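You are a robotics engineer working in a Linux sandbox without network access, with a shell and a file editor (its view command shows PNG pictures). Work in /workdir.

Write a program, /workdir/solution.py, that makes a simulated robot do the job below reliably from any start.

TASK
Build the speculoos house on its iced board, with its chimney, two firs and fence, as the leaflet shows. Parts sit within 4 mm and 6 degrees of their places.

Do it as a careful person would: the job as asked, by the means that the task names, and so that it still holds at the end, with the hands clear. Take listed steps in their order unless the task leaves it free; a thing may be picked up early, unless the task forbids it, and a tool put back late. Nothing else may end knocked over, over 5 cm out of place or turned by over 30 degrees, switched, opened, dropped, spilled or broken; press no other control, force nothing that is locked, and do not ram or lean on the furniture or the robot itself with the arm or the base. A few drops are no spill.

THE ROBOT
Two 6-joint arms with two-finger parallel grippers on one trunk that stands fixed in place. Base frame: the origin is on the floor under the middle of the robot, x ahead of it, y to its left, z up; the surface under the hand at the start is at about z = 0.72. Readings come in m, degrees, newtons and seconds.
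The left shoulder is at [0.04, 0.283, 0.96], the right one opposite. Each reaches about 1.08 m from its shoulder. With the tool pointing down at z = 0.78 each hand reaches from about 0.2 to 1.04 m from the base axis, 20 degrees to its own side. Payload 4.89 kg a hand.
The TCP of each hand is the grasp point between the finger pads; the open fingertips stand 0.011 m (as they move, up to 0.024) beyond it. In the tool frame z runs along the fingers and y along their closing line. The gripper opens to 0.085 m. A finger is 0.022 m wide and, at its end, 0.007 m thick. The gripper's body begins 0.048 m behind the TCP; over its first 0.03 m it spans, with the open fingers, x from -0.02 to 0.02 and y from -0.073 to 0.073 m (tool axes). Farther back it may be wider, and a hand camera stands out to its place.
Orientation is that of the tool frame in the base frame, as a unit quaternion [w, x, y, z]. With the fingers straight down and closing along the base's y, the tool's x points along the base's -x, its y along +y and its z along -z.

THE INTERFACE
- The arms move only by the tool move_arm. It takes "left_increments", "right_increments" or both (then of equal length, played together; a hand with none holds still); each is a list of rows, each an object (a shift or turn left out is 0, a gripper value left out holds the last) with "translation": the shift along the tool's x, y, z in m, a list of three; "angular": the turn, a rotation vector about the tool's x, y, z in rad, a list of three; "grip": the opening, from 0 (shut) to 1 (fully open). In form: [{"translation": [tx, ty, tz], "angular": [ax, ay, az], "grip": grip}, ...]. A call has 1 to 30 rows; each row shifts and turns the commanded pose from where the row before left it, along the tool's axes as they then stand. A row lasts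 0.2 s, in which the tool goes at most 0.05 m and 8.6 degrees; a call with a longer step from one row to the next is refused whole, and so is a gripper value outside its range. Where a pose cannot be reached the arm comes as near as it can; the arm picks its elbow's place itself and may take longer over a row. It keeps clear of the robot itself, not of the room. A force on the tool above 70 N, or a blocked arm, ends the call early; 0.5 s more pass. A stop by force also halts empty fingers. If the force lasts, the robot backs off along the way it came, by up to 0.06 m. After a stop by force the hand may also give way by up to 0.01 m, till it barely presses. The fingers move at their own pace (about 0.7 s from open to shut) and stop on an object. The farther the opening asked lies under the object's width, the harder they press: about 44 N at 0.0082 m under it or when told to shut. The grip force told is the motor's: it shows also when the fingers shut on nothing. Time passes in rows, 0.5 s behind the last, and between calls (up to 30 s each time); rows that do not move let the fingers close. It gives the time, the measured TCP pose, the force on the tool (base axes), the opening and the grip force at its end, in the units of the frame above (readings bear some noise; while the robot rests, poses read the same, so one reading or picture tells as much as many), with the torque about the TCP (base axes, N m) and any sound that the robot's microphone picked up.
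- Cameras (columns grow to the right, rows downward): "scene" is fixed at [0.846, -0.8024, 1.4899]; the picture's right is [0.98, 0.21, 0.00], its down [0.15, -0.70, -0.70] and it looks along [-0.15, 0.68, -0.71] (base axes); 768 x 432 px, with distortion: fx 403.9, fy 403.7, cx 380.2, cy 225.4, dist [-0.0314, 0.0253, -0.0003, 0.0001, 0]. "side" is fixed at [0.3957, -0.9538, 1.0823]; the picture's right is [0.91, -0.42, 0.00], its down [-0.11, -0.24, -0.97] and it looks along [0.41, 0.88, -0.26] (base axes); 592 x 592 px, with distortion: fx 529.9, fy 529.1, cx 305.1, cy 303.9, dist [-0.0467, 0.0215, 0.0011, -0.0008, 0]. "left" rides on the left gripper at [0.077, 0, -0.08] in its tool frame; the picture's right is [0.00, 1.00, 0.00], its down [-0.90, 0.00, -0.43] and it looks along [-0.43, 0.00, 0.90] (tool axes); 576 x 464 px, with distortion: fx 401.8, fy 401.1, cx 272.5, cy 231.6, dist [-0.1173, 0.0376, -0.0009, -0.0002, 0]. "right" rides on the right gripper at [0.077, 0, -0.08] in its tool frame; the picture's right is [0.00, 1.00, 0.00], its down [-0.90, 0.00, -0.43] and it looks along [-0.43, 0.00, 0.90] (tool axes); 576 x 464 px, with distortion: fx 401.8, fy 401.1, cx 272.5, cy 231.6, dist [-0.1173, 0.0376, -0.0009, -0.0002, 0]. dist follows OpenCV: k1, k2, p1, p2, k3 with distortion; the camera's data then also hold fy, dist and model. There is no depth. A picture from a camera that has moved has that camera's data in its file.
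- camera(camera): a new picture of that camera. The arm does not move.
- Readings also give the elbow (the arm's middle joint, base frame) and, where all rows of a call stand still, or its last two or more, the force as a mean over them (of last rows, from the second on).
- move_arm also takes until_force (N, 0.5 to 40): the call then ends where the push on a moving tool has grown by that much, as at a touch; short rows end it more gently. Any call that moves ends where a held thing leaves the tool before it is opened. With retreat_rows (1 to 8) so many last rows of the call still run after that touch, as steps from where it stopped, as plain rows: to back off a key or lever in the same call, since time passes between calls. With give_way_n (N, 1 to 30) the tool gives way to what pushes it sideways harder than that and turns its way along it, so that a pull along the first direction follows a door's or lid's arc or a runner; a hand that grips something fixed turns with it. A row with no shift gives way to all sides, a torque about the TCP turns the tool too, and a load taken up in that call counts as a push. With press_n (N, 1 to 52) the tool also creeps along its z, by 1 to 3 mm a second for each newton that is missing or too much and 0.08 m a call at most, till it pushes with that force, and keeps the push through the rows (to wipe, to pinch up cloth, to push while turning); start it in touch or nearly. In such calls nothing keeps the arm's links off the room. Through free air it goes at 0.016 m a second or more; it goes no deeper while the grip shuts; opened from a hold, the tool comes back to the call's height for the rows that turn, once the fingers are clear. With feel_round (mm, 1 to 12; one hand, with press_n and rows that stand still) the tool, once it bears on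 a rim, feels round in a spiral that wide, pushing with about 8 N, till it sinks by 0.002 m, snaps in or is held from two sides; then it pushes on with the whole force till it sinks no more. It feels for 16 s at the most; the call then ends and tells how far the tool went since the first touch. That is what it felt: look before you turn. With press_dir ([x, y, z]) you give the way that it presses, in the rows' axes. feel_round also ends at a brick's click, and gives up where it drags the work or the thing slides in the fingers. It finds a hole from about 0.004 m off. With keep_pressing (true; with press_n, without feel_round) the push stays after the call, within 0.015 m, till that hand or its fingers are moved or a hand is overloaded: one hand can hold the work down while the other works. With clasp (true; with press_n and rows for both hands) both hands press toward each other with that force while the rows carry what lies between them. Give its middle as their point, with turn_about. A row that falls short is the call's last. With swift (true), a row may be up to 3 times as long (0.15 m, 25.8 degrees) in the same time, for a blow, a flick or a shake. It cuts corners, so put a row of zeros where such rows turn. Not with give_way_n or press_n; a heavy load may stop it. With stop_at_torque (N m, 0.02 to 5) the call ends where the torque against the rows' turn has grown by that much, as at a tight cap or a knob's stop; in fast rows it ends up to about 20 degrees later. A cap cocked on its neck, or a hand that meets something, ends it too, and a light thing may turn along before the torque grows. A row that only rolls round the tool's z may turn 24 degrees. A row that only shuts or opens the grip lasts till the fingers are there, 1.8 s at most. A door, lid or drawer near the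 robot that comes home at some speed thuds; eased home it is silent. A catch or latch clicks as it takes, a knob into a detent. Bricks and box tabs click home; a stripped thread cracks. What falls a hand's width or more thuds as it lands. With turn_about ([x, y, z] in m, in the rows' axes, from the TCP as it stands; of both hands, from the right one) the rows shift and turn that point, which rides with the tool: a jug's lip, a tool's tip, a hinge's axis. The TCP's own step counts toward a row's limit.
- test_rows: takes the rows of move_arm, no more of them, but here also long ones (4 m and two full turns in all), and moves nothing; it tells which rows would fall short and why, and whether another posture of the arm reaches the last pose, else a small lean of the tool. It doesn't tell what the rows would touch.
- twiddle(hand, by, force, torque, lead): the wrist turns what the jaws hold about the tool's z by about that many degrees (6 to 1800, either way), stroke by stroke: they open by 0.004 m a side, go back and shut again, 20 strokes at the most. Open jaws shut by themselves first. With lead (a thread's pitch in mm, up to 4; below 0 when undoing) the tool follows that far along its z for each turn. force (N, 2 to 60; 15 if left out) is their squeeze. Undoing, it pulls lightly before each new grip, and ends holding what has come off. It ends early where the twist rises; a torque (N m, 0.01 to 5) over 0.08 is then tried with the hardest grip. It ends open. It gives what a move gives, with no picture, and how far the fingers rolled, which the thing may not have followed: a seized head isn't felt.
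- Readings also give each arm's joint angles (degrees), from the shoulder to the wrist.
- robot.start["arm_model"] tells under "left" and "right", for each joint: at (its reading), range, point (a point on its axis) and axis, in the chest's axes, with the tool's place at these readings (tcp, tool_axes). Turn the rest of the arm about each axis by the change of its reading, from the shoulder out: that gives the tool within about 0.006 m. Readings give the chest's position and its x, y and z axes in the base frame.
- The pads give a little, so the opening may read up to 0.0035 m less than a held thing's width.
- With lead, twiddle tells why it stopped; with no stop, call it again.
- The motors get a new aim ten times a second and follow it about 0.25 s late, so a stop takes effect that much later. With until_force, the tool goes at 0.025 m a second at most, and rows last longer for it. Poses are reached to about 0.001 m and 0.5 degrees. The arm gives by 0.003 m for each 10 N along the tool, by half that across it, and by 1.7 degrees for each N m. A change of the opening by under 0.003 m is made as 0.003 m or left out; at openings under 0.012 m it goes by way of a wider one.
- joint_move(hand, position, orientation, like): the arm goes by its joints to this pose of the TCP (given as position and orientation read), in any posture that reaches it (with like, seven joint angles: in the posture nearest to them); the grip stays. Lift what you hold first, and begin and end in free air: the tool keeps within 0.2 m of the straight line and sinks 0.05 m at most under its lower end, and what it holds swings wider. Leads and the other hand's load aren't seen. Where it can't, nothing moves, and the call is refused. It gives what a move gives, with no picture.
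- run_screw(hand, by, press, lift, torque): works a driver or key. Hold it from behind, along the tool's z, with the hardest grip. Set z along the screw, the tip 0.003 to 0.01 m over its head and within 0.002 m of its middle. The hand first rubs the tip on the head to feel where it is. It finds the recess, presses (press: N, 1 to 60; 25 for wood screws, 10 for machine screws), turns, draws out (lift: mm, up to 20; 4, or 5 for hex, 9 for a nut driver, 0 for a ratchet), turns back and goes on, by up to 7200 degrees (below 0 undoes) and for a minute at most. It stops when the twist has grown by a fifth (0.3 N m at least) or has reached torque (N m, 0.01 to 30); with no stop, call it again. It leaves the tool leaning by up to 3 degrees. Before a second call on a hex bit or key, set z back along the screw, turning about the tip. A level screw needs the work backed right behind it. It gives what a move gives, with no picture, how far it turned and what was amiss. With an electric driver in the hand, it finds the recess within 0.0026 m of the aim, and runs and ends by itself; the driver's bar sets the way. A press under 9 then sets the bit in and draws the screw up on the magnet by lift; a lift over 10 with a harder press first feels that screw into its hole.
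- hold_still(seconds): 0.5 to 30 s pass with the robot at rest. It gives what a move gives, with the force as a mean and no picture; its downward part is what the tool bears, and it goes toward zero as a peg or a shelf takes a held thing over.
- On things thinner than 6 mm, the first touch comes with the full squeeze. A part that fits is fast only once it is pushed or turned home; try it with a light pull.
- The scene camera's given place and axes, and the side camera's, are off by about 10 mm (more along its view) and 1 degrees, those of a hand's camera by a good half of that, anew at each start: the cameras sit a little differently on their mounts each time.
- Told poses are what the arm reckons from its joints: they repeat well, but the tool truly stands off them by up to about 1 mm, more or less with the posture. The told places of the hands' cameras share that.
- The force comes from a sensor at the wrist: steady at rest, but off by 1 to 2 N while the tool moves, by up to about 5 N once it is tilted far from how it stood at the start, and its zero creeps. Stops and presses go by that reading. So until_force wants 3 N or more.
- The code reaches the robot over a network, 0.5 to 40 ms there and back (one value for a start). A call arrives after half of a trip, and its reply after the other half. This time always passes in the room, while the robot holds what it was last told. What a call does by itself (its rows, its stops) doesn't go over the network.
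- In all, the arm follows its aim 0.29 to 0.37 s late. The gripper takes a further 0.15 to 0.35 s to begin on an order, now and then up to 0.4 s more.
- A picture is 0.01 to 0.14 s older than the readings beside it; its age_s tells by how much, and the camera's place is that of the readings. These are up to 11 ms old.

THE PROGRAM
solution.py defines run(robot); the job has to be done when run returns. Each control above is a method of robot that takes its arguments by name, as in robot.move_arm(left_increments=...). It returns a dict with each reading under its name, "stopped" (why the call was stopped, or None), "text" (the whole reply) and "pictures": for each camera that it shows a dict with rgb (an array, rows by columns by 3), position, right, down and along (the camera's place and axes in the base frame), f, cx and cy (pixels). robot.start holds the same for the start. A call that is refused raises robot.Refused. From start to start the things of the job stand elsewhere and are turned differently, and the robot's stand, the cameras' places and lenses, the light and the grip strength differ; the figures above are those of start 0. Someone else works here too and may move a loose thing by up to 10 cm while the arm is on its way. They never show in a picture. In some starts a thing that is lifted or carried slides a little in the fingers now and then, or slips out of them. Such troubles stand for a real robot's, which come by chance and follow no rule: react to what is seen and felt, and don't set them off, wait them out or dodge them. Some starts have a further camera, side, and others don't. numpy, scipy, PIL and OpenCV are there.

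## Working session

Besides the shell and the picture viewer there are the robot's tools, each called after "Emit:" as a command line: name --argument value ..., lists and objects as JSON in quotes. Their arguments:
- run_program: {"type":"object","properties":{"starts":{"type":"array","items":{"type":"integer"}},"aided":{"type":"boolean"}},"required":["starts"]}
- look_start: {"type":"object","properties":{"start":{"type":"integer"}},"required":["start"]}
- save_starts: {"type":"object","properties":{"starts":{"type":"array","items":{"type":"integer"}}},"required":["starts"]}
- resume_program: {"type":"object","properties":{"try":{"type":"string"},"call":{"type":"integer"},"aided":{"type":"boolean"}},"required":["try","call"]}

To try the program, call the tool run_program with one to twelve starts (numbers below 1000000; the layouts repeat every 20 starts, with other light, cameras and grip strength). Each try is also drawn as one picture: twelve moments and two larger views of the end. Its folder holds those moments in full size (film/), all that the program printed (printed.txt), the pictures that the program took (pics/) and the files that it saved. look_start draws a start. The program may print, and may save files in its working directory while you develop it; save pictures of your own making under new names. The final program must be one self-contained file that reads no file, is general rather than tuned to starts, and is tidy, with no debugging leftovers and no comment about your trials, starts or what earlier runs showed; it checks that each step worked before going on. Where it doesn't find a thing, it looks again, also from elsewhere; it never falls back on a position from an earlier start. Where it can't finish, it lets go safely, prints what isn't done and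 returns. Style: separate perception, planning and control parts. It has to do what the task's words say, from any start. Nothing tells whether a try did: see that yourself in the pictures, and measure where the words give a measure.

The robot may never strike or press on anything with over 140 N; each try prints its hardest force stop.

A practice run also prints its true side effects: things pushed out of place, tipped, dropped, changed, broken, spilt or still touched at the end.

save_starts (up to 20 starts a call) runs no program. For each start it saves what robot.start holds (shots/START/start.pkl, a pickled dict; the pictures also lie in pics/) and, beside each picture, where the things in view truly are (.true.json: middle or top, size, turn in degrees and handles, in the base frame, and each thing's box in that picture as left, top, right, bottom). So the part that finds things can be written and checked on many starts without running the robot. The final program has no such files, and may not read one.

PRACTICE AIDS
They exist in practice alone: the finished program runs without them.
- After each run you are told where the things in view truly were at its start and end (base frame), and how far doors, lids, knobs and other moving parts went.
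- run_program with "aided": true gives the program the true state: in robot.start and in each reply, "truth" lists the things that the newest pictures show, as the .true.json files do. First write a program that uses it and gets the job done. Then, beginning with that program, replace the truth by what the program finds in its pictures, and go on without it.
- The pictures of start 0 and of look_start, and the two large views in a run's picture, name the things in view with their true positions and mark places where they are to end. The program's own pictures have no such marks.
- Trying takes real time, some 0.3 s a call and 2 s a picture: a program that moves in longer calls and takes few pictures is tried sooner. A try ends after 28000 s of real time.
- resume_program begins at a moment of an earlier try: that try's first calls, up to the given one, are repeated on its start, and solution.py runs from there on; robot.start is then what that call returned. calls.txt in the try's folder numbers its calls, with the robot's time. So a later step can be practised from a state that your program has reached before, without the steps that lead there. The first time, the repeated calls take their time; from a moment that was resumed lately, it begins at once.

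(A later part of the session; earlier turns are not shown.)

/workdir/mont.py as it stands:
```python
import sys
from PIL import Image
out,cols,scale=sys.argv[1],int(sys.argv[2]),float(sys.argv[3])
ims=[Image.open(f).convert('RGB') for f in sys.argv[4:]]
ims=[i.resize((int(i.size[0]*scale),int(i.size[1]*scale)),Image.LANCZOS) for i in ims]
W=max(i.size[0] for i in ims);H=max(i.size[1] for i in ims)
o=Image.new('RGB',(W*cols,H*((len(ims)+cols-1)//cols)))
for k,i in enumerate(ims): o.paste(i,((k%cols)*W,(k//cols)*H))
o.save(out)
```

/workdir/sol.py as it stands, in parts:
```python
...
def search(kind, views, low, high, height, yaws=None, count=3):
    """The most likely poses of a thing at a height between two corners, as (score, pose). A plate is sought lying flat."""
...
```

View /workdir/v/a.png

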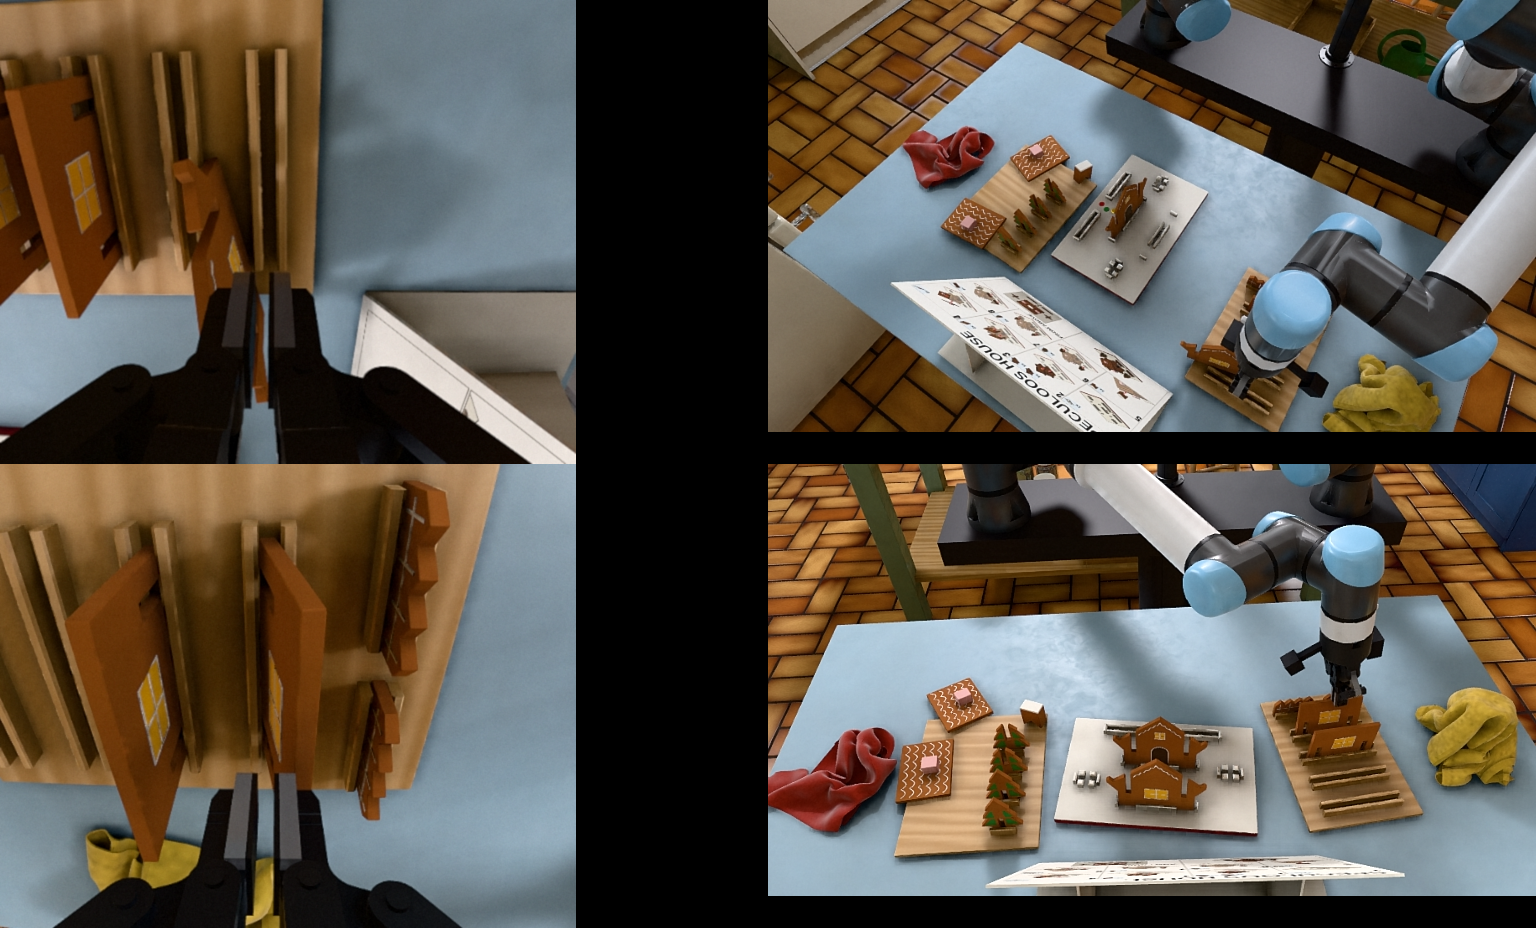

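```bash
cd /workdir && cat src/30_views.py src/35_fit.py src/40_search.py
```

```text
# ======================================================================================================================
# Perception
# ======================================================================================================================

COLOURS = ("other", "table", "white", "biscuit", "wood", "pink", "red", "yellow", "green")
TABLE_TINT = np.exp([-0.2, 0.0, 0.137])


def classify(rgb):
    """The index in COLOURS for each pixel of a white-balanced picture."""
    hue, saturation, value = cv2.split(cv2.cvtColor(rgb, cv2.COLOR_RGB2HSV))
    hue = (hue + 60) % 360 - 60
    browner = 27 + 5.5 * saturation - np.clip((70 - value) / 8, 0, 5)
    lit = value > 28
    rules = {
        "table": (hue > 180) & (hue < 213) & (saturation > 0.17) & (value > 45),
        "white": (saturation < 0.15) & (value > 70),
        "biscuit": (hue > 14) & (hue < browner) & (saturation > 0.4) & lit,
        "wood": (hue >= browner) & (hue < 39.5) & (saturation > 0.25) & lit,
        "pink": (hue > -35) & (hue < 12) & (saturation >= 0.15) & (saturation < 0.36) & (value > 60),
        "red": (hue > -25) & (hue < 12) & (saturation >= 0.36) & lit,
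        "yellow": (hue >= 39.5) & (hue < 60) & (saturation > 0.4) & lit,
        "green": (hue > 75) & (hue < 165) & (saturation > 0.35) & lit,
    }
    return np.select(list(rules.values()), [COLOURS.index(name) for name in rules]).astype(np.uint8)


def pick_pixels(image, pixels, interpolation=cv2.INTER_NEAREST):
    """The picture's values at a two-dimensional array of pixel positions."""
    return cv2.remap(image, pixels.astype(np.float32), None, interpolation, borderMode=cv2.BORDER_REPLICATE)


class Camera:
    """What is learnt about a hand camera: its colour cast, and how it sits on its mount."""

    def __init__(self):
        self.cast, self.mount = None, np.eye(4)

    def balanced(self, rgb):
        """A picture without the cast, which is told once from the table's colour."""
        rgb = rgb.astype(np.float32)
        if self.cast is None:
            pixels = cv2.blur(rgb, (5, 5)).reshape(-1, 3) + 1
            tints = pixels / pixels[:, 1:2]
            blueness = np.log(tints[:, 2] / tints[:, 0])
            table = (blueness > 0.12) & (blueness < 0.6) & (pixels[:, 1] > 60)
            if table.mean() < 0.1:
                return rgb
            self.cast = (np.median(tints[table], axis=0) / TABLE_TINT).astype(np.float32)
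        return rgb / self.cast


class View:
    """A picture of a hand camera, with the pose and the opening (mm) of the hand that took it."""

    def __init__(self, picture, camera, tool, opening):
        self.camera, self.tool = camera, tool
        self.rgb = camera.balanced(np.asarray(picture["rgb"]))
        self.labels = classify(cv2.GaussianBlur(self.rgb, (0, 0), 0.6))
        axes = np.column_stack([picture[name] for name in ("right", "down", "along")])
        self.told = frame(Rotation.from_matrix(axes).as_matrix(), picture["position"])
        self.focal = np.array([picture["f"], picture.get("fy", picture["f"])])
        self.centre, self.distortion = np.array([picture["cx"], picture["cy"]]), picture.get("dist", np.zeros(5))
        self.hand = hand_shape(round(opening))

    @property
    def pose(self):
        return self.told @ self.camera.mount

    def project(self, points, pose=None):
        """Pixel positions of points in the base frame; far outside for those that the lens does not take in."""
        local = apply(inverse(self.pose if pose is None else pose), points)
        x, y = np.moveaxis(local[..., :2] / np.maximum(local[..., 2:], 1e-4), -1, 0)
        k1, k2, p1, p2, k3 = self.distortion
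        square = np.minimum(x * x + y * y, 1.5)
        radial = 1 + square * (k1 + square * (k2 + square * k3))
        bent = (x * radial + 2 * p1 * x * y + p2 * (square + 2 * x * x),
                y * radial + 2 * p2 * x * y + p1 * (square + 2 * y * y))
        return np.stack(bent, axis=-1) * self.focal + self.centre

    @cached_property
    def free(self):
        """A mask of the pixels that show neither the picture's rim nor the hand itself."""
        mask = np.zeros(self.labels.shape, np.uint8)
        mask[3:-3, 3:-3] = 1
        for prism in self.hand.prisms[-6:]:
            outline = np.concatenate([prism.outline, along_outline(prism.outline, 3 * MM)[0]])
            points = np.concatenate([lifted(outline, side * prism.half) for side in (-1, 1)])
            pixels = self.project(apply(self.tool @ prism.place, points))
            cv2.fillConvexPoly(mask, cv2.convexHull(np.clip(pixels, -3000, 3000).astype(np.int32)), 0)
        return cv2.erode(mask, np.ones((9, 9), np.uint8))

    def unhidden(self, points, things, own=None):
        """Which points lie in the picture with nothing in front of them. A point's own thing hides it only sharply."""
        shown = pick_pixels(self.free, self.project(points)[None])[0] > 0
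        eye = self.pose[:3, 3]
        for thing in things:
            if shown.any():
                to_body = inverse(thing.pose)
                margin = -0.4 * MM if thing is own else 1.0 * MM
                shown[shown] = ~thing.shape.hides(apply(to_body, eye), apply(to_body, points[shown]), margin)
        return shown

    def backed_by(self, points, things, margin):
        """Which points show in front of one of the things, or within a margin of that."""
        eye, backed = self.pose[:3, 3], np.zeros(len(points), bool)
        for thing in things:
            to_body = inverse(thing.pose)
            backed |= thing.shape.hides(apply(to_body, eye), apply(to_body, eye + 3 * (points - eye)), margin)
        return backed


Contours = namedtuple("Contours", "points first second colours flat groups")
Matches = namedtuple("Matches", "points pixels normals weights rim expected")
Fit = namedtuple("Fit", "pose share count")


@lru_cache(maxsize=None)
def contours(kind):
    """The edges by which a kind of thing is measured: those of its prisms, and the rims of its patches."""
    shape = SHAPES[kind]
    spacing = np.clip(np.linalg.norm(shape.high - shape.low) / 70, 1.5 * MM, 5 * MM)
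    rows = [prism.edges(spacing) + (prism.colour, False) for prism in shape.prisms if prism.colour]
    for outline, colour, place in shape.patches:
        flat, outward = along_outline(counter_clockwise(outline), min(spacing, 3 * MM))
        rows.append((apply(place, lifted(flat, 0)), np.tile(-place[:3, 1], (len(flat), 1)),
                     lifted(outward if colour else -outward, 0) @ place[:3, :3].T, colour or "biscuit", True))
    points, first, second, colours, flat = zip(*rows)
    counts = [len(p) for p in points]
    points, first, second = (np.concatenate(column) for column in (points, first, second))
    colours, flat = np.repeat([COLOURS.index(c) for c in colours], counts), np.repeat(flat, counts)
    alike = np.column_stack([np.repeat(range(len(counts)), counts), np.round(np.c_[first, second], 2) * ~flat[:, None]])
    return Contours(points, first, second, colours, flat, np.unique(alike + 0.0, axis=0, return_inverse=True)[1].ravel())


def step_response(profiles, lengths, middle, window):
    """For each offset within the window: the mean of a profile before it, less the mean behind it."""
    sums = np.cumsum(np.pad(profiles, ((0, 0), (1, 0))), axis=1)
    at = np.tile(np.arange(middle - window, middle + window + 1), (len(profiles), 1))
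    before, here, behind = (np.take_along_axis(sums, at + side * lengths[:, None], axis=1) for side in (-1, 0, 1))
    return (2 * here - before - behind) / lengths[:, None]


def sharpen(view, pixels, normals):
    """Edge positions to a fraction of a pixel, and the contrast at each."""
    offsets = np.arange(-3.5, 3.6, 0.5)
    colours = pick_pixels(view.rgb, pixels[:, None] + normals[:, None] * offsets[:, None], cv2.INTER_LINEAR)
    change = colours[:, -4:].mean(1) - colours[:, :4].mean(1)
    slopes = np.einsum("nkc,nc->nk", colours[:, 2:] - colours[:, :-2], unit(change))
    slopes = np.maximum(slopes - 0.35 * slopes.max(1, keepdims=True), 0) + 1e-6
    return pixels + normals * (slopes @ offsets[1:-1] / slopes.sum(1))[:, None], np.linalg.norm(change, axis=1)


def match_edges(view, thing, others, slack):
    """Looks across each visible edge of a thing, as far as the slack, for the place where its colour ends.

    Where there is biscuit on both sides of an edge, only the shading changes, and only a short slack will do.
    """
    edges = contours(thing.kind)
    toward = apply(inverse(thing.pose), view.pose[:3, 3]) - edges.points
    first, second = (np.sum(normals * unit(toward), axis=1) for normals in (edges.first, edges.second))
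    crease = ~edges.flat & (first > 0.1) & (second > 0.1)
    used = np.where(edges.flat, first > 0.3, (first > 0) != (second > 0)) | crease
    used[used] = view.unhidden(apply(thing.pose, edges.points[used]), [thing] + others, thing)
    outward = edges.second + edges.first * ~edges.flat[:, None]
    rim = used & ~edges.flat & ~crease & (edges.colours == COLOURS.index("biscuit"))
    if rim.any():
        beside = apply(thing.pose, edges.points[rim] + MM * outward[rim])
        crease[rim] = view.backed_by(beside, [t for t in [thing] + others if t.kind in PARTS], 0)
    used &= ~crease | (slack < 2.1 * MM)
    if used.sum() < 4:
        return None
    points, first, second, colours, flat, groups = (column[used] for column in edges)
    crease, scale = crease[used], view.focal[0] / np.linalg.norm(toward[used], axis=1)
    pixels, ahead, outside = (view.project(apply(thing.pose, points + MM * step))
                              for step in (0, unit(np.cross(first, second)), outward[used]))
    normals = unit(ahead - pixels)[:, ::-1] * (1, -1)
    normals *= np.sign(np.sum((outside - pixels) * normals, axis=1) + 1e-9)[:, None]

    window = int(np.clip(slack * np.median(scale), 3, 60))
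    lengths = np.clip(3 * MM * scale, 3, 10).astype(int)
    lines = pixels[:, None] + normals[:, None] * (np.arange(-window - 10, window + 10) + 0.5)[:, None]
    own = pick_pixels(view.labels, lines) == colours[:, None]
    response = step_response(own.astype(float), lengths, window + 10, window)
    shading = step_response(pick_pixels(view.rgb, lines)[..., 0] / 12, np.full(len(own), 3), window + 10, window)
    within = own[:, 8:-8].mean(1) > 0.9
    response[crease] = np.abs(shading[crease]) * within[crease, None]
    best = np.argmax(response - 0.3 * np.linspace(-1, 1, 2 * window + 1) ** 2, axis=1)
    found = response[np.arange(len(best)), best] > 0.6
    places, contrast = sharpen(view, pixels + normals * (best - window)[:, None], normals)
    clear = pick_pixels(view.free, places[None])[0] > 0
    found &= clear
    shared_error = np.sqrt(1 + np.bincount(groups, found)[groups] / 6)
    weights = np.where(crease, 0.7, 1.0) / (0.4 + 8 / (contrast + 1)) / shared_error
    return Matches(points[found], places[found], normals[found], weights[found], ~crease[found],
                   found.sum() + np.sum(~found & ~crease & ~within & clear))


def fit(thing, views, others, spread, slack, axes=None, calibrate=False):
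    """The pose at which a thing's edges meet those in the views.

    The spread tells how far the thing may be from its present pose along and about the axes (mm, degrees), which are
    its own unless given, and the slack how far its edges are looked for. The unknowns are that step, the pixels by
    which blur swells an outline and, with calibrate, the camera's mount.
    """
    spread = np.r_[np.array(spread[:3]) * MM, np.radians(spread[3:]), 0.5]
    if calibrate:
        spread = np.r_[spread, [6 * MM] * 3, np.radians([1.0] * 3)]
    axes = thing.pose if axes is None else axes
    step, pairs, within_axes = np.zeros(len(spread)), [], inverse(axes) @ thing.pose

    def pose_at(at):
        return axes @ twist(at[:6]) @ within_axes

    def misses(at):
        pose = pose_at(at)
        return np.concatenate([
            np.sum((view.project(apply(pose, m.points), view.told @ twist(at[7:]) if calibrate else None) - m.pixels)
                   * m.normals, axis=1) + at[6] * m.rim for view, m in pairs])

    for reach in (slack, slack, max(slack / 2, 2 * MM), max(slack / 4, 2 * MM), 1.5 * MM, 1 * MM):
        trial = Thing(thing.kind, pose_at(step))
        pairs = [(view, m) for view in views for m in [match_edges(view, trial, others, reach)] if m]
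        if sum(len(m.points) for _, m in pairs) < 8:
            return Fit(thing.pose, 0.0, 0)
        weights = np.concatenate([m.weights for _, m in pairs])
        base = misses(step)
        slopes = np.column_stack([(misses(step + 1e-5 * axis) - base) / 1e-5 for axis in np.eye(len(step))]) * spread
        change = np.zeros(len(step))
        for scale in np.geomspace(max(np.percentile(np.abs(base), 95), 0.7), 0.7, 8):
            trust = weights ** 2 / (1 + ((base + slopes @ change) / scale) ** 2)
            change = -np.linalg.solve(slopes.T @ (slopes * trust[:, None]) + np.eye(len(step)),
                                      slopes.T @ (base * trust) + step / spread)
        step = step + change * spread
        if calibrate:
            views[0].camera.mount = twist(step[7:])
    count = int(np.sum(np.abs(misses(step)) < 1.5))
    return Fit(pose_at(step), count / float(sum(m.expected for _, m in pairs)), count)


def silhouette(outline, height, colours, inset, around=None):
    """Template groups for a flat outline (mm) at a height: its colours just within it, and not just outside it."""
    outline = counter_clockwise(outline)
    girth = np.linalg.norm(outline - np.roll(outline, 1, axis=0), axis=1).sum()
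    rim, outward = along_outline(outline, girth / 40)
    return [(rim - outward * inset * MM, height, colours, 1.0),
            (rim + outward * inset * MM, height, around or colours, -1.0)]


@lru_cache(maxsize=None)
def template(kind):
    """How a thing looks from above: groups of (points, height in mm, colours, weight). Below 0, the colours are barred."""
    shape = SHAPES[kind]
    footprint = oblong(*(shape.low[0] / MM, shape.high[0] / MM, shape.low[1] / MM, shape.high[1] / MM))
    if kind == "board":
        sweets = [(np.array([(x, y)]) * MM, 0, (colour,), 0.12) for x, y, colour in SWEETS]
        return silhouette(footprint, 0, ("white",), 7) + sweets
    if kind in RACK_SLOTS:
        tops = [(np.array([(x + dx, y) for dx in (-6, 6)]) * MM, SHAPES[part].high[2] / MM - 12, ("biscuit", "green"), 0.15)
                for part, x, y, _ in RACK_SLOTS[kind]]
        return silhouette(footprint, 0, ("wood", "biscuit"), 7, ("wood",)) + tops
    if kind == "roof":
        knob = silhouette(oblong(KNOB_X - 12, KNOB_X + 12, -12, 12), KNOB_TOP, ("pink",), 5)
        return silhouette(footprint, PLATE, ("biscuit",), 5) + [(points[::3], *rest) for points, *rest in knob]
    if kind == "chimney":
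        return silhouette(footprint, 44, ("white",), 4) + [(np.zeros((1, 2)), 20, ("biscuit", "white"), 0.3)]
    if kind == "leaflet":
        def row(up, across):
            points = apply(LEAFLET_FACE, np.array([(x, 0, up) for x in across]) * MM)
            return points[:, :2], points[0, 2] / MM, ("white",)
        groups = [row(-10, range(-200, 201, 25)) + (-1.0,)]
        for up in (10, 60, 110):
            groups += [row(up, range(-200, 201, 25)) + (0.5,), row(up, (-222, 222)) + (-0.3,)]
        return groups
    return silhouette(shape.prisms[0].outline / MM, PLATE, ("biscuit", "green"), 2.5)


class Map:
    """A grid over a stretch of the table, on which the views are read at any height."""

    def __init__(self, views, low, high, cell):
        self.views, self.low, self.cell = views, np.array(low), cell
        self.grid = np.stack(np.meshgrid(*(np.arange(a, b, cell) for a, b in zip(low, high))), axis=-1)

    def evidence(self, height, colours):
        """From 1, where all views show one of the colours at that height, to -1, where none does; 0 where unseen."""
        points = np.dstack([self.grid, np.full(self.grid.shape[:2], height)])
        total, seen = np.zeros((2,) + self.grid.shape[:2], np.float32)
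        for view in self.views:
            pixels = view.project(points)
            free = pick_pixels(view.free, pixels)
            total += free * (2.0 * np.isin(pick_pixels(view.labels, pixels), [COLOURS.index(c) for c in colours]) - 1)
            seen += free
        return total / np.maximum(seen, 1)


def search(kind, views, low, high, height, yaws=None, count=3):
    """The most likely poses of a thing at a height between two corners, as (score, pose). A plate is sought lying flat."""
    groups = template(kind)
    radius = max(np.linalg.norm(points, axis=1).max() for points, *_ in groups)
    cell = float(np.clip(radius / 25, 2 * MM, 5 * MM))
    margin = int(radius / cell) + 2
    area = Map(views, np.array(low) - margin * cell, np.array(high) + margin * cell, cell)
    layers = [area.evidence(height + z * MM, colours) * (weight / len(points)) for points, z, colours, weight in groups]
    rows, columns = np.array(area.grid.shape[:2]) - 2 * margin
    best, best_yaw = np.full((2, rows, columns), -np.inf, np.float32)
    for yaw in np.arange(0, 360, np.clip(np.degrees(2 * cell / radius), 4, 10)) if yaws is None else yaws:
        score = np.zeros((rows, columns), np.float32)
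        for layer, (points, *_) in zip(layers, groups):
            for x, y in np.round(points @ turn("z", yaw)[:2, :2].T / cell).astype(int) + margin:
                score += layer[y:y + rows, x:x + columns]
        best_yaw[score > best] = yaw
        best = np.maximum(best, score)
    found = []
    for _ in range(count):
        y, x = np.unravel_index(np.argmax(best), best.shape)
        pose = shift((*area.grid[y + margin, x + margin], height)) @ turn("z", best_yaw[y, x])
        found.append((best[y, x] / sum(abs(weight) for *_, weight in groups), pose))
        cv2.circle(best, (int(x), int(y)), int(0.6 * radius / cell), -9.0, -1)
    return found
```

```bash
cd /workdir && cat src/50_arm.py src/60_plan.py
```

```text
# ======================================================================================================================
# Planning
# ======================================================================================================================

class Arm:
    """Kinematics of one arm, elbow up. Its own joint angles (rad) are: swing, shoulder, elbow and three of the wrist."""

    LIMITS = np.radians([[-150, 150], [-20, 125], [11, 150], [-100, 110], [17, 163], [-172, 172]])

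    def __init__(self, model, chest):
        points, axes = np.array(model["point"]) + chest, np.array(model["axis"])
        across = axes[1]

        def in_plane(a, b):
            return np.linalg.norm(b - a - across * ((b - a) @ across))
        self.base = points[0]
        self.upper, self.fore = in_plane(points[1], points[3]), in_plane(points[3], points[4])
        self.offset = (points[5] - points[0]) @ across
        self.link = abs((points[6] - points[5]) @ axes[5])
        self.tool = abs((np.array(model["tcp"]) + chest - points[5]) @ axes[6])

    def joints(self, pose):
        """The joint angles at a pose of the TCP, however far out it is."""
        along = pose[:3, 2]
        wrist = pose[:3, 3] - along * self.tool - self.base
        swing = np.arctan2(wrist[1], wrist[0]) - np.arcsin(np.clip(self.offset / np.hypot(*wrist[:2]), -1, 1))
        ahead, across = np.array([np.cos(swing), np.sin(swing), 0]), np.array([-np.sin(swing), np.cos(swing), 0])
        axis = unit(np.cross(along, across))
        out, up = (wrist - axis * self.link) @ ahead, (wrist - axis * self.link)[2]
        elbow = np.arccos(np.clip((out ** 2 + up ** 2 - self.upper ** 2 - self.fore ** 2)
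                                  / (2 * self.upper * self.fore), -1, 1))
        shoulder = np.arctan2(up, out) + np.arctan2(self.fore * np.sin(elbow), self.upper + self.fore * np.cos(elbow))
        return np.array([swing, shoulder, elbow, np.arctan2(axis[2], axis @ ahead), np.arccos(along @ across),
                         np.arctan2(axis @ pose[:3, 1], -axis @ pose[:3, 0])])

    def reaches(self, pose, spare=3):
        """Whether all joints keep some degrees from their limits at a pose."""
        return bool(np.all(np.abs(self.joints(pose) - self.LIMITS.mean(1))
                           < np.ptp(self.LIMITS, axis=1) / 2 - np.radians(spare)))

    def layout(self, joints):
        """The pose of the TCP, and balls (x, y, z, radius) that cover the forearm and the wrist."""
        swing, shoulder, elbow, pitch, bend, roll = joints
        ahead, across = np.array([np.cos(swing), np.sin(swing), 0]), np.array([-np.sin(swing), np.cos(swing), 0])

        def toward(angle):
            return ahead * np.cos(angle) + UP * np.sin(angle)
        middle = self.base + toward(shoulder) * self.upper
        first = middle + toward(shoulder - elbow) * self.fore
        second = first + across * self.offset
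        axis = toward(pitch)
        third = second + axis * self.link
        along = across * np.cos(bend) + toward(pitch - np.pi / 2) * np.sin(bend)
        side = np.cross(along, axis)
        x = -axis * np.cos(roll) - side * np.sin(roll)
        pose = frame(np.column_stack([x, np.cross(along, x), along]), third + along * self.tool)
        balls = [np.r_[middle + (first - middle) * t, 0.055] for t in np.linspace(0.3, 1, 5)]
        balls += [np.r_[point, 0.058] for point in ((first + second) / 2, second, third, third + along * 0.04)]
        return pose, np.array(balls)

    def sweep(self, start, end):
        """The poses that the TCP passes as all joints go evenly from one pose to another, one for each row."""
        first, last = self.joints(start), self.joints(end)

        def poses(count):
            return [self.layout(first + (last - first) * t)[0] for t in np.linspace(0, 1, count + 1)]
        probe = poses(12)
        steps = np.array([apart(a, b) for a, b in zip(probe, probe[1:])]) / (0.04, 7.5)
        return poses(int(np.ceil(12 * steps.max() + 1e-6)))[1:]


Grasp = namedtuple("Grasp", "tool width cost")
Transfer = namedtuple("Transfer", "hand part grasp seat target cost")

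GRIP_SPOTS = {
    "door gable": [(0, 100), (15, 92), (-15, 92), (25, 85), (-25, 85)],
    "side wall": [(x, 58) for x in range(-42, 43, 14)],
    "forked fir": [(0, 56)],
    "pointed fir": [(side * x, z) for side in (-1, 1) for x in (17.5, 19.5, 22) for z in (46, 52)],
    "fence": [(x, z) for x in range(-27, 28, 9) for z in (29.5, 32.5)],
    "roof": [(KNOB_X, 22), (KNOB_X, 24)],
    "chimney": [(0, 32)],
}
GRIP_SPOTS["window gable"] = GRIP_SPOTS["door gable"]
PAD_DEPTH = 12.0
STANDOFF = 45.0
TIGHT, ROOMY = 1.8 * MM, 22 * MM


def approach_opening(width):
    return round(width + (11 if width < 10 else 16))


def release_opening(width):
    return round(width + 8)


def backed(tool, distance=STANDOFF):
    """A pose of the tool, drawn back along its fingers (mm)."""
    return tool @ mm(z=-distance)


def between_pads(hold):
    """A part's pose in the tool's frame, once the pads have squared and centred it."""
    normal = hold[:3, np.argmax(np.abs(hold[1, :2]))]
    hold = swung(hold, np.array([0, 0, PAD_DEPTH * MM]), np.cross(normal, (0, np.sign(normal[1]), 0)))
    middles = np.array([(0, 0, 0), (KNOB_X * MM, 0, 0)])
    return shift((0, -min(apply(hold, middles)[:, 1], key=abs), 0)) @ hold


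@lru_cache(maxsize=None)
def grasps(kind):
    """The ways to hold a part: by two opposite faces, with the fingers upright or leaning along these."""
    shape, found = SHAPES[kind], []
    pad = np.array([(x, 0, z) for x in range(-10, 11, 2) for z in range(-13, 24, 2)]) * MM
    sides = (0, 90, 180, 270) if kind in BLOCKS else (0, 180)
    for (x, z), lean, side in itertools.product(GRIP_SPOTS[kind], range(-50, 51, 10), sides):
        tool = mm(x, 0, z) @ turn("z", side) @ turn("y", lean) @ POINTING_DOWN @ mm(z=-PAD_DEPTH)
        width = {"roof": KNOB_WIDTH, "chimney": 36 if side % 180 else 22}.get(kind, PLATE)
        area = 4 * np.sum(shape.distances(apply(tool, pad)) < 0)
        if area > 180 and shape.distance(apply(tool, hand_shape(release_opening(width)).hull_points())) > TIGHT:
            found.append(Grasp(tool, width, abs(lean) + 0.3 * abs(x) + 5000 / area + side % 180 / 6))
    return found


class Planner:
    """Chooses grasps, viewpoints and ways that the arms reach and that keep clear of the scene."""

    def __init__(self, scene, arms):
        self.scene, self.arms = scene, arms

    def clearance(self, bodies, limit, skip=None, spacing=4 * MM):
        """The least distance from bodies, each a shape and a pose, to the table and the things on it."""
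        least = limit
        for shape, pose in bodies:
            points, middle = apply(pose, shape.hull_points(spacing)), apply(pose, shape.middle)
            least = min(least, points[:, 2].min() - self.scene.table)
            for thing in self.scene.besides(skip):
                if np.linalg.norm(thing.centre - middle) < shape.radius + thing.shape.radius + limit:
                    least = min(least, thing.shape.distance(apply(inverse(thing.pose), points), limit),
                                shape.distance(apply(inverse(pose) @ thing.pose, thing.shape.corners), limit))
        return least

    def arm_is_clear(self, hand, tool):
        balls = self.arms[hand].layout(self.arms[hand].joints(tool))[1]
        return all(thing.shape.distance(apply(inverse(thing.pose), balls[:, :3]), 0.08) > balls[:, 3].max() + 0.01
                   for thing in self.scene.loose("leaflet") + self.scene.loose("cloth"))

    def is_roomy(self, hand, tool, opening):
        return self.clearance([(hand_shape(opening), tool)], 0.03, None, 0.01) > ROOMY and self.arm_is_clear(hand, tool)

    def free_height(self, part, pose):
        """How far a part has to rise from a pose to be free of what surrounds it there."""
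        for height in np.arange(0.01, 0.16, 0.004):
            if self.clearance([(part.shape, raised(pose, height))], 0.01, part) > 5.5 * MM:
                return height
        return 0.16

    def within_reach(self, hand, tool, pivot):
        """The pose, tipped about a point toward the arm's base as far as it takes to reach it; or None."""
        arm = self.arms[hand]
        axis = unit(np.cross(pivot - arm.base, UP))
        for angle in np.radians(np.arange(0, 46, 3)):
            tipped = swung(tool, pivot, axis * angle)
            if arm.reaches(tipped, spare=6):
                return tipped
        return None

    def viewpoint(self, hand, target, distance, yaw=0, pitch=0, sideways=0):
        """A pose from which the hand's camera shows a point above its fingers; or None."""
        attitude = turn("z", yaw) @ turn("y", pitch) @ turn("x", sideways) @ POINTING_DOWN
        camera = attitude @ CAMERA_MOUNT
        tool = shift(target - apply(camera, unit(np.array([0, -0.08, 1])) * distance)) @ attitude
        tool = self.within_reach(hand, tool, np.array(target))
        return tool if tool is not None and self.is_roomy(hand, tool, FULL_OPENING) else None

    def side_view(self, hand, part, tool, opening):
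        """A pose beside and above a grasp from which the camera sees most of the part's face; or None."""
        points, options = apply(part.pose, contours(part.kind).points[::3]), []
        for aside, back in itertools.product((-75, 75), (80, 120)):
            pose = self.within_reach(hand, tool @ mm(0, aside, -back), part.centre)
            if pose is not None and self.is_roomy(hand, pose, opening):
                eye, hidden = (pose @ CAMERA_MOUNT)[:3, 3], np.zeros(len(points), bool)
                for thing in self.scene.besides(part):
                    hidden |= thing.shape.hides(apply(inverse(thing.pose), eye), apply(inverse(thing.pose), points), 0)
                options.append((hidden.mean() + back / 200, pose))
        return min(options, key=lambda option: option[0], default=(0, None))[1]

    def route(self, hand, start, end, opening, part=None, hold=None):
        """A way up from one pose, across, and down to another, as three lists of poses; or None.

        A part that is carried has the pose hold in the tool's frame.
        """
        arm = self.arms[hand]

        def room(tool):
            bodies = [(hand_shape(opening), tool)] + ([(part.shape, tool @ hold)] if part else [])
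            return self.clearance(bodies, 1.1 * ROOMY, part, 0.01)

        def ladder(foot):
            rungs, least = [foot], room(foot)
            for height in np.arange(0.025, 0.3, 0.025):
                rung = self.within_reach(hand, raised(foot, height), foot[:3, 3] + UP * height)
                if rung is None or min(room(pose) for pose in line(rungs[-1], rung, 0.013)) < min(least - MM, 4 * MM):
                    break
                rungs.append(rung)
            return rungs

        ups, downs = ladder(start), ladder(end)
        for level in np.arange(max(start[2, 3], end[2, 3]), 1.35, 0.025):
            up, down = ([rung for rung in rungs if rung[2, 3] < level + 0.013] for rungs in (ups, downs))
            across = arm.sweep(up[-1], down[-1])
            if all(room(pose) > ROOMY and self.arm_is_clear(hand, pose) for pose in [up[-1]] + across):
                return up[1:], across, down[-2::-1]
            if len(up) == len(ups) and len(down) == len(downs):
                break
        return None

    def strain(self, hand, tool, rise):
        """What it costs to work at a pose, to back off from it and to rise from it; None if out of reach."""
        arm = self.arms[hand]
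        if not all(arm.reaches(pose) for pose in (tool, backed(tool), raised(tool, rise))):
            return None
        elbow, roll = np.degrees(arm.joints(raised(tool, rise))[[2, 5]])
        return 1.5 * max(0, 35 - elbow) + 0.03 * abs(roll)

    def hand_fits(self, hand, part, tool, grasp, opening, rise):
        """Whether the hand has room at a pose, as it backs off open, and as it rises shut."""
        wide, shut = hand_shape(opening), hand_shape(round(grasp.width))
        bodies = [(wide, backed(tool, d)) for d in (0, STANDOFF / 2, STANDOFF)]
        bodies += [(shut, raised(tool, h)) for h in np.arange(rise, 0.005, -0.015)]
        return all(self.clearance([body], 0.005, part) > TIGHT for body in bodies) and self.arm_is_clear(hand, tool)

    def transfer(self, parts, targets, hands=HANDS):
        """The easiest way to bring one of the parts to one of the targets, each a seat (or None) and a pose."""
        rises = [self.free_height(parts[0], pose) for _, pose in targets]
        options = []
        for part in parts:
            lift = self.free_height(part, part.pose)
            for hand, grasp in itertools.product(hands, grasps(part.kind)):
                taking = self.strain(hand, part.pose @ grasp.tool, lift)
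                crossing = 40 * max(0, part.centre[1] * (1 if hand == "right" else -1))
                for (seat, pose), rise in zip(targets, rises) if taking is not None else ():
                    setting = self.strain(hand, pose @ grasp.tool, rise)
                    if setting is not None:
                        cost = grasp.cost + taking + setting + crossing - 20 * pose[0, 3]
                        options.append((Transfer(hand, part, grasp, seat, pose, cost), lift, rise))
        blocked = set()
        for option, lift, rise in sorted(options, key=lambda entry: entry[0].cost):
            hand, part, grasp, _, target, _ = option
            take, put = part.pose @ grasp.tool, target @ grasp.tool
            ends = (take, approach_opening(grasp.width), lift), (put, release_opening(grasp.width), rise)
            for tool, opening, height in ends:
                if tool.tobytes() in blocked or not self.hand_fits(hand, part, tool, grasp, opening, height):
                    blocked.add(tool.tobytes())
                    break
            else:
                if self.route(hand, raised(take, lift), raised(put, rise), round(grasp.width), part, inverse(grasp.tool)):
                    return option
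        return None

    def seatings(self, kind, seat):
        """The targets for a seat: all parts but the roof halves fit it either way round."""
        turned = [seat @ turn("z", angle) for angle in ((0,) if kind == "roof" else (0, 180))]
        return [(pose, self.scene.board.pose @ pose) for pose in turned]

    def next_move(self, kind, seats):
        """The transfer to the hardest of the seats, while there is a choice of parts; or else one to a stopover."""
        parts = self.scene.loose(kind)
        direct = [move for seat in seats if parts for move in [self.transfer(parts, self.seatings(kind, seat))] if move]
        if direct or not parts or kind not in BLOCKS:
            return max(direct, key=lambda move: move.cost, default=None)
        part, pose = parts[0], parts[0].pose
        for spot, yaw in itertools.product(self.scene.bare_spots[:12:3], range(0, 360, 45)):
            part.pose = stopover = shift((*spot, self.scene.table)) @ turn("z", yaw)
            onward = self.transfer([part], self.seatings(kind, seats[0]))
            part.pose = pose
            there = onward and self.transfer([part], [(None, stopover)])
            if there:
                return there
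        return None
```

```bash
cd /workdir && cat > sm.py <<'EOF'
# compact per-part summary of traces:  python3 sm.py 013 [starts...]
import sys,glob,re
for d in sorted(glob.glob(f'/workdir/runs/{sys.argv[1]}_*')):
    if sys.argv[2:] and d.split('start')[-1] not in sys.argv[2:]: continue
    print('==',d.split('/')[-1]); cur=None
    for l in open(d+'/trace.txt'):
        if ' TAKE ' in l:
            if cur: print(cur)
            m=re.search(r'TAKE (.*?) (left|right).*spot \[(.*?)\] lean (\d+)',l); sp=m[3].split()
            cur='%s %s x%s l%s:'%(m[1][:8],m[2][0],sp[0].rstrip('.'),m[4]); gripped=False
        elif cur is None: continue
        elif ' grip ' in l: gripped=True; cur+=' %dN'%float(l.split()[-2])
        elif ' felt ' in l and gripped: cur+=' %.0f'%float(re.search(r'off \[(.*?)\]',l)[1].split()[2])
        elif 'PUT BACK' in l: cur+=' BACK'
        elif 'SETBACK' in l: cur+=' !'+l.split('SETBACK')[1].split(' ',2)[2].strip()[-14:]
        elif ' NOTE ' in l: cur+=' '+l.split(' NOTE ')[1].strip()
    print(cur)
EOF
python3 sm.py 013 | awk '/^==/{printf "\n%s\n",$0;next}{printf "%s | ",$0}'
```

```text
== 013_start101
door gab l x0 l0: 6N 3 | window g l x0 l0: 31N 4 | side wal l x0 l0: 9N 3 | side wal l x0 l0: 25N 3 | roof l x12 l20: 11N 3 | roof r x12 l0: 10N 4 | chimney r x0 l10: 11N 5 | forked f l x0 l0: 8N 3 | forked f r x0 l0: 5N 3 | pointed  r x20 l10: 31N 3 | pointed  r x-18 l0: 9N 3 | fence l x18 l0: 6N 3 | fence l x18 l0: 6N 3 | 
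== 013_start102
door gab l x0 l0: 7N 10 10 3 | window g l x0 l0: 8N 10 3 | side wal l x0 l0: 9N 3 | side wal l x0 l0: 9N 3 | roof l x12 l10: !roof had moved | roof l x12 l10: 11N 3 | roof r x12 l0: 14N 4 | chimney r x0 l0: 14N 4 | forked f r x0 l0: 6N 3 | forked f r x0 l0: 32N 3 | pointed  r x-18 l0: 10N 3 | pointed  r x-18 l0: 33N 3 | fence l x18 l0: 9N 11 11 3 | fence l x18 l0: 8N 3 | 
== 013_start103
door gab l x0 l0: 10N 10 3 | window g l x0 l0: 8N 14 6 6 6 6 6 6 ! did not go in BACK -0 15 | window g l x0 l0: 7N 10 3 | side wal l x0 l0: 6N 3 | side wal l x0 l0: 7N 3 | roof r x12 l0: 8N 3 | roof r x12 l0: 9N 7 4 | chimney r x0 l0: 9N 4 | forked f r x0 l0: 7N 3 | forked f r x0 l0: 5N 3 | pointed  r x-18 l0: 5N 3 | pointed  r x-18 l0: 7N 3 | fence l x18 l0: 25N 3 | fence l x-18 l0: 7N 4 | 
== 013_start104
door gab l x0 l0: 9N 3 | window g l x0 l0: 40N 11 11 4 | side wal l x0 l0: 11N 3 | side wal l x0 l0: 7N 38 37 37 36 37 37 37 ! did not go in BACK 1 11 | side wal l x0 l0: !wall had moved | side wal l x0 l0: !wall had moved | 
== 013_start105
door gab l x0 l0: 9N 7 7 6 7 6 6 6 ! did not go in BACK -0 13 | door gab l x0 l0: 31N 8 8 9 8 8 9 8 ! did not go in BACK 0 15 | door gab l x0 l0: 37N 4 | window g l x0 l0: 9N 14 13 13 13 13 14 14 ! did not go in BACK -0 22 | window g l x0 l0: 8N !e measured one BACK 0 !dow gable fell | 
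== 013_start107
door gab l x0 l0: 24N 11 11 11 4 | window g l x0 l0: 7N 12 11 8 7 6 5 | side wal l x0 l0: 7N 58 33 32 30 29 28 29 ! did not go in BACK -0 3 | side wal l x0 l0: 6N 2 | side wal l x0 l0: 7N 3 | roof r x12 l30: 16N !oard had moved BACK -0 10 | roof r x12 l30: 16N !oard had moved BACK 0 10 | roof r x12 l30: 17N !oard had moved BACK 1 10 | 
== 013_start109
door gab l x0 l0: 30N 3 | window g l x0 l10: 8N 11 11 9 3 | side wal l x0 l10: 30N 3 | side wal l x0 l0: 9N 3 | roof l x12 l20: 13N !oard had moved BACK -0 10 | roof l x12 l10: 15N 4 | roof r x12 l0: 13N 3 | chimney r x0 l0: 12N 5 | forked f r x0 l10: 31N 3 | forked f r x0 l0: 8N 3 | pointed  r x18 l0: 29N 3 | pointed  r x-18 l0: 9N 3 | fence l x18 l0: 31N 3 | fence l x-18 l0: 9N 11 12 3 | 
== 013_start111
door gab l x0 l0: 22N 3 | window g l x0 l40: 6N 14 12 10 7 5 | side wal r x0 l10: 5N !e measured one BACK -0 !side wall fell | 
== 013_start113
door gab l x0 l0: 10N 11 10 10 9 3 | window g l x0 l0: 12N 12 11 4 | side wal l x0 l0: 11N 3 | side wal l x0 l0: 42N 3 | roof l x12 l0: 19N 3 | roof r x12 l0: !roof had moved | roof r x12 l0: 19N 4 | chimney r x0 l0: 20N 8 7 8 7 7 6 6 ! did not go in BACK -0 13 | chimney r x0 l0: 17N 4 | forked f r x0 l0: 12N 3 | forked f r x0 l0: 42N 7 7 7 7 7 7 7 ! did not go in BACK 0 14 | forked f r x0 l0: ! fir had moved | forked f r x0 l0: ! fir had moved | 
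== 013_start116
door gab r x0 l0: !annot be found | 
== 013_start117
door gab l x-25 l10: 5N 3 | window g l x0 l50: 4N 3 | side wal r x-14 l20: 6N 3 | side wal l x14 l20: 4N 3 | roof r x12 l30: 12N 3 | roof r x12 l10: 7N 3 !y to its place | 
== 013_start118
door gab l x0 l0: 10N 4 | window g l x0 l0: 12N 3 | side wal l x0 l0: 39N 4 | side wal l x0 l0: 11N 3 | roof r x12 l30: 17N 2 | roof r x12 l0: 18N 4 !y to its place | 
```

```bash
cd /workdir && cut -c1-170 runs/013_start116/trace.txt | grep -v "^ *[0-9.]* *fit \(fence\|side wall\|window\|door\).*\[.*,.*,.*\]" | head -60; python3 lg.py 013_start116 0 1 8 9 15 16 17 18 19 && python3 mont.py v/a.png 1 0.8 v/a.png
```

```text
  22.7    fit board [0] [-2.8  3.1 -0. ] [-0.  -0.   0.2] 1.00 366 
  22.7    fit board [0] [ 2.7 -3.  -0. ] [-0.   0.   0.2] 0.87 318 
  41.1    fit board [2, 3, 4, 5, 6, 7] [-2.8 -9.1 -1.7] [ 0.  -0.   0.3] 1.00 2106 ('[751.   40.5 730.3] y176.5 t[0. 0.]', '[2.  0.6 4.6] [-0.4  0.2  0.3]')
  41.1    fit board [2, 3, 4, 5, 6, 7] [ 2.7  8.9 -1.1] [-0.   0.   0.5] 0.86 1815 ('[750.8  40.4 730.9] y-3.3 t[-0. -0.]', '[2.2 1.  5.1] [-0.4  0.2  0.2]')
  41.1    fit board [2, 3, 4, 5, 6, 7] [-0.2  0.1 -0.2] [ 0.  -0.  -0.2] 1.00 2106 ('[751.1  40.4 731.8] y176.4 t[0. 0.]', '[2.2 1.2 3.2] [-0.4  0.1  0.5]')
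  71.3    fit board [9, 10, 11, 12, 13, 14] [ 1.9  0.3 -0.5] [ 0.  -0.  -0.1] 1.00 2106 ('[749.2  40.3 731.5] y176.3 t[0. 0.]', '[ 6.8 -2.4 -3.7] [-0.3  0.  -0.1]')
  71.3    fit board [9, 10, 11, 12, 13, 14] [-1.9 -0.3  0.3] [-0.   0.   0.3] 0.86 1819 ('[749.2  40.2 732.3] y-3.3 t[-0. -0.]', '[ 6.5 -2.8 -3.5] [-0.3  0.1 -0.5]')
  71.3    fit board [9, 10, 11, 12, 13, 14] [-0.1 -0.  -0. ] [ 0.  -0.  -0.2] 1.00 2107 ('[749.2  40.3 732. ] y176.0 t[0. 0.]', '[ 7.2 -2.3 -4.1] [-0.3 -0.   0.1]')
  77.5    fit wall rack [15, 0, 11] [-3.7  0.3  0. ] [-0.  -0.   1.2] 0.44 314 
  77.5    fit wall rack [15, 0] [-2.3  1.9 -0. ] [0.  0.  2.1] 0.41 208 
  77.5    fit wall rack [8, 1, 3] [-1.6 -2.6  0.1] [ 0.  -0.   0.1] 0.69 426 
  77.5    fit roof rack [15, 0, 13] [-3.9 -2.7 -0. ] [0.  0.  1.5] 0.32 220 
  77.5    fit roof rack [0, 15] [ 4.3 -3.9  0. ] [ 0.   0.  -8.5] 0.10 42 
  77.5    fit roof rack [8, 1] [-7.2 -3.3  0. ] [-0.   0.  -7.2] 0.19 70 
  77.5    fit roof [1, 8, 2] [-1.9  1.1  2.4] [ 5.5  1.4 -0.1] 0.92 736 
  77.5    fit roof [8, 1] [0.4 2.2 3.1] [-0.1 -1.4  1.6] 0.84 456 
  77.5    fit chimney [2, 1, 8] [ 4.6 -1.6  5.1] [-0.  -1.3  3.3] 0.73 398 
  77.5    fit leaflet [15] [-3.5  3.   0. ] [-0.  -0.  -0.8] 0.96 233 
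  93.3    fit roof rack [15, 0, 16] [-1.1 -2.8  0. ] [-0.   0.   1.3] 0.32 246 
  93.3    fit roof rack [16, 0] [-2.4  6.   0. ] [ 0.   0.  -0.6] 0.08 34 
  93.3    fit roof rack [17] [-2.3 -3.3  0. ] [ 0.  -0.   5.8] 0.06 15 
The roof rack was not found.
  93.3 board [749.2  40.3 732. ] y176.0 t[0. 0.] 
  93.3 wall rack [ 817.5 -216.7  729.1] y-91.9 t[-0. -0.] 
  93.3 fence [ 719.2 -167.3  729.1] y-91.9 t[-0. -0.] 
  93.3 fence [ 716.  -259.2  729.1] y-91.9 t[-0. -0.] 
  93.3 side wall [ 772.6 -215.1  729.1] y-91.9 t[-0. -0.] 
  93.3 side wall [ 822.5 -216.8  729.1] y-91.9 t[-0. -0.] 
  93.3 door gable [ 872.5 -218.5  729.1] y-91.9 t[-0. -0.] 
  93.3 window gable [ 922.5 -220.2  729.1] y-91.9 t[-0. -0.] 
  93.3 roof [ 653.8 -288.1  726.9] y-103.3 t[-1.4  5.5] 
  93.3 roof [ 907.5 -305.4  727.6] y-14.7 t[ 1.4 -0.1] 
  93.3 chimney [ 716.  -171.6  729.6] y89.2 t[ 1.3 -0.1] 
  93.3 leaflet [995.8  38.  720. ] y-0.8 t[ 0. -0.] 
  93.3 cloth [  0.   0. 720.] y0.0 t[0. 0.] [0.82 0.52 0.06]
  93.3 cloth [  0.   0. 720.] y0.0 t[0. 0.] [ 0.8  -0.49  0.03]
  93.3 bare [[0.48, -0.02], [0.48, 0.06], [0.48, -0.14], [0.56, -0.14]]
  93.3 TAKE door gable right [ 872.5 -218.5  729.1] y-91.9 t[-0. -0.] spot [  0.   0. 100.] lean 0
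 104.1    fit door gable [18] [ 5.1 10.2 -0. ] [-0.   0.  16.8] 0.21 26 
 109.2    fit wall rack [19] [ 0.9  5.3 -0. ] [0. 0. 0.] 0.95 134 
 109.2    fit door gable [19] [ 8.6  2.5 -0. ] [ 0.  -0.   4.5] 0.34 42 
 109.2    fit door gable [19] [ 2.5 -8.7 -0. ] [ 0.   0.  -2.6] 0.15 28 
 109.2    fit door gable [19] [-2.6 -3.3 -0. ] [ 0.  -0.  -1.2] 0.38 43 
 109.2    fit door gable [19] [-0.3  1.2 -0. ] [-0.  -0.   1.7] 0.12 18 
 109.2    fit door gable [19] [-2.7  1.4  0. ] [ 0. -0.  4.] 0.31 30 
 113.1    fit wall rack [20, 19] [-5.   4.5 -0. ] [0. 0. 0.] 0.98 284 
 113.1    fit door gable [19, 20] [8.3 4.7 0. ] [-0.  -0.   7.8] 0.34 76 
 113.1    fit door gable [19, 20] [ 3.  -7.5 -0. ] [ 0.   0.  -1.3] 0.13 43 
 113.1    fit door gable [19, 20] [-2.8 -0.9  0. ] [ 0.  -0.   2.2] 0.31 67 
 113.1    fit door gable [19, 20] [0.1 1.4 0. ] [ 0.  -0.  -0.3] 0.09 22 
 113.1    fit door gable [19, 20] [-3.1 -7.4 -0. ] [ 0.  -0.  -1.9] 0.19 58 
 117.8    fit wall rack [21, 20, 19] [ 0.1  0.  -0. ] [0.  0.  0.1] 0.98 455 
 117.8 SETBACK LOST the door gable cannot be found
 119.6 TRUTH [] hand [ 863.3 -202.2 1040.2] y120.3 t[9.9 0.2]
Not done: the door gable cannot be found
```

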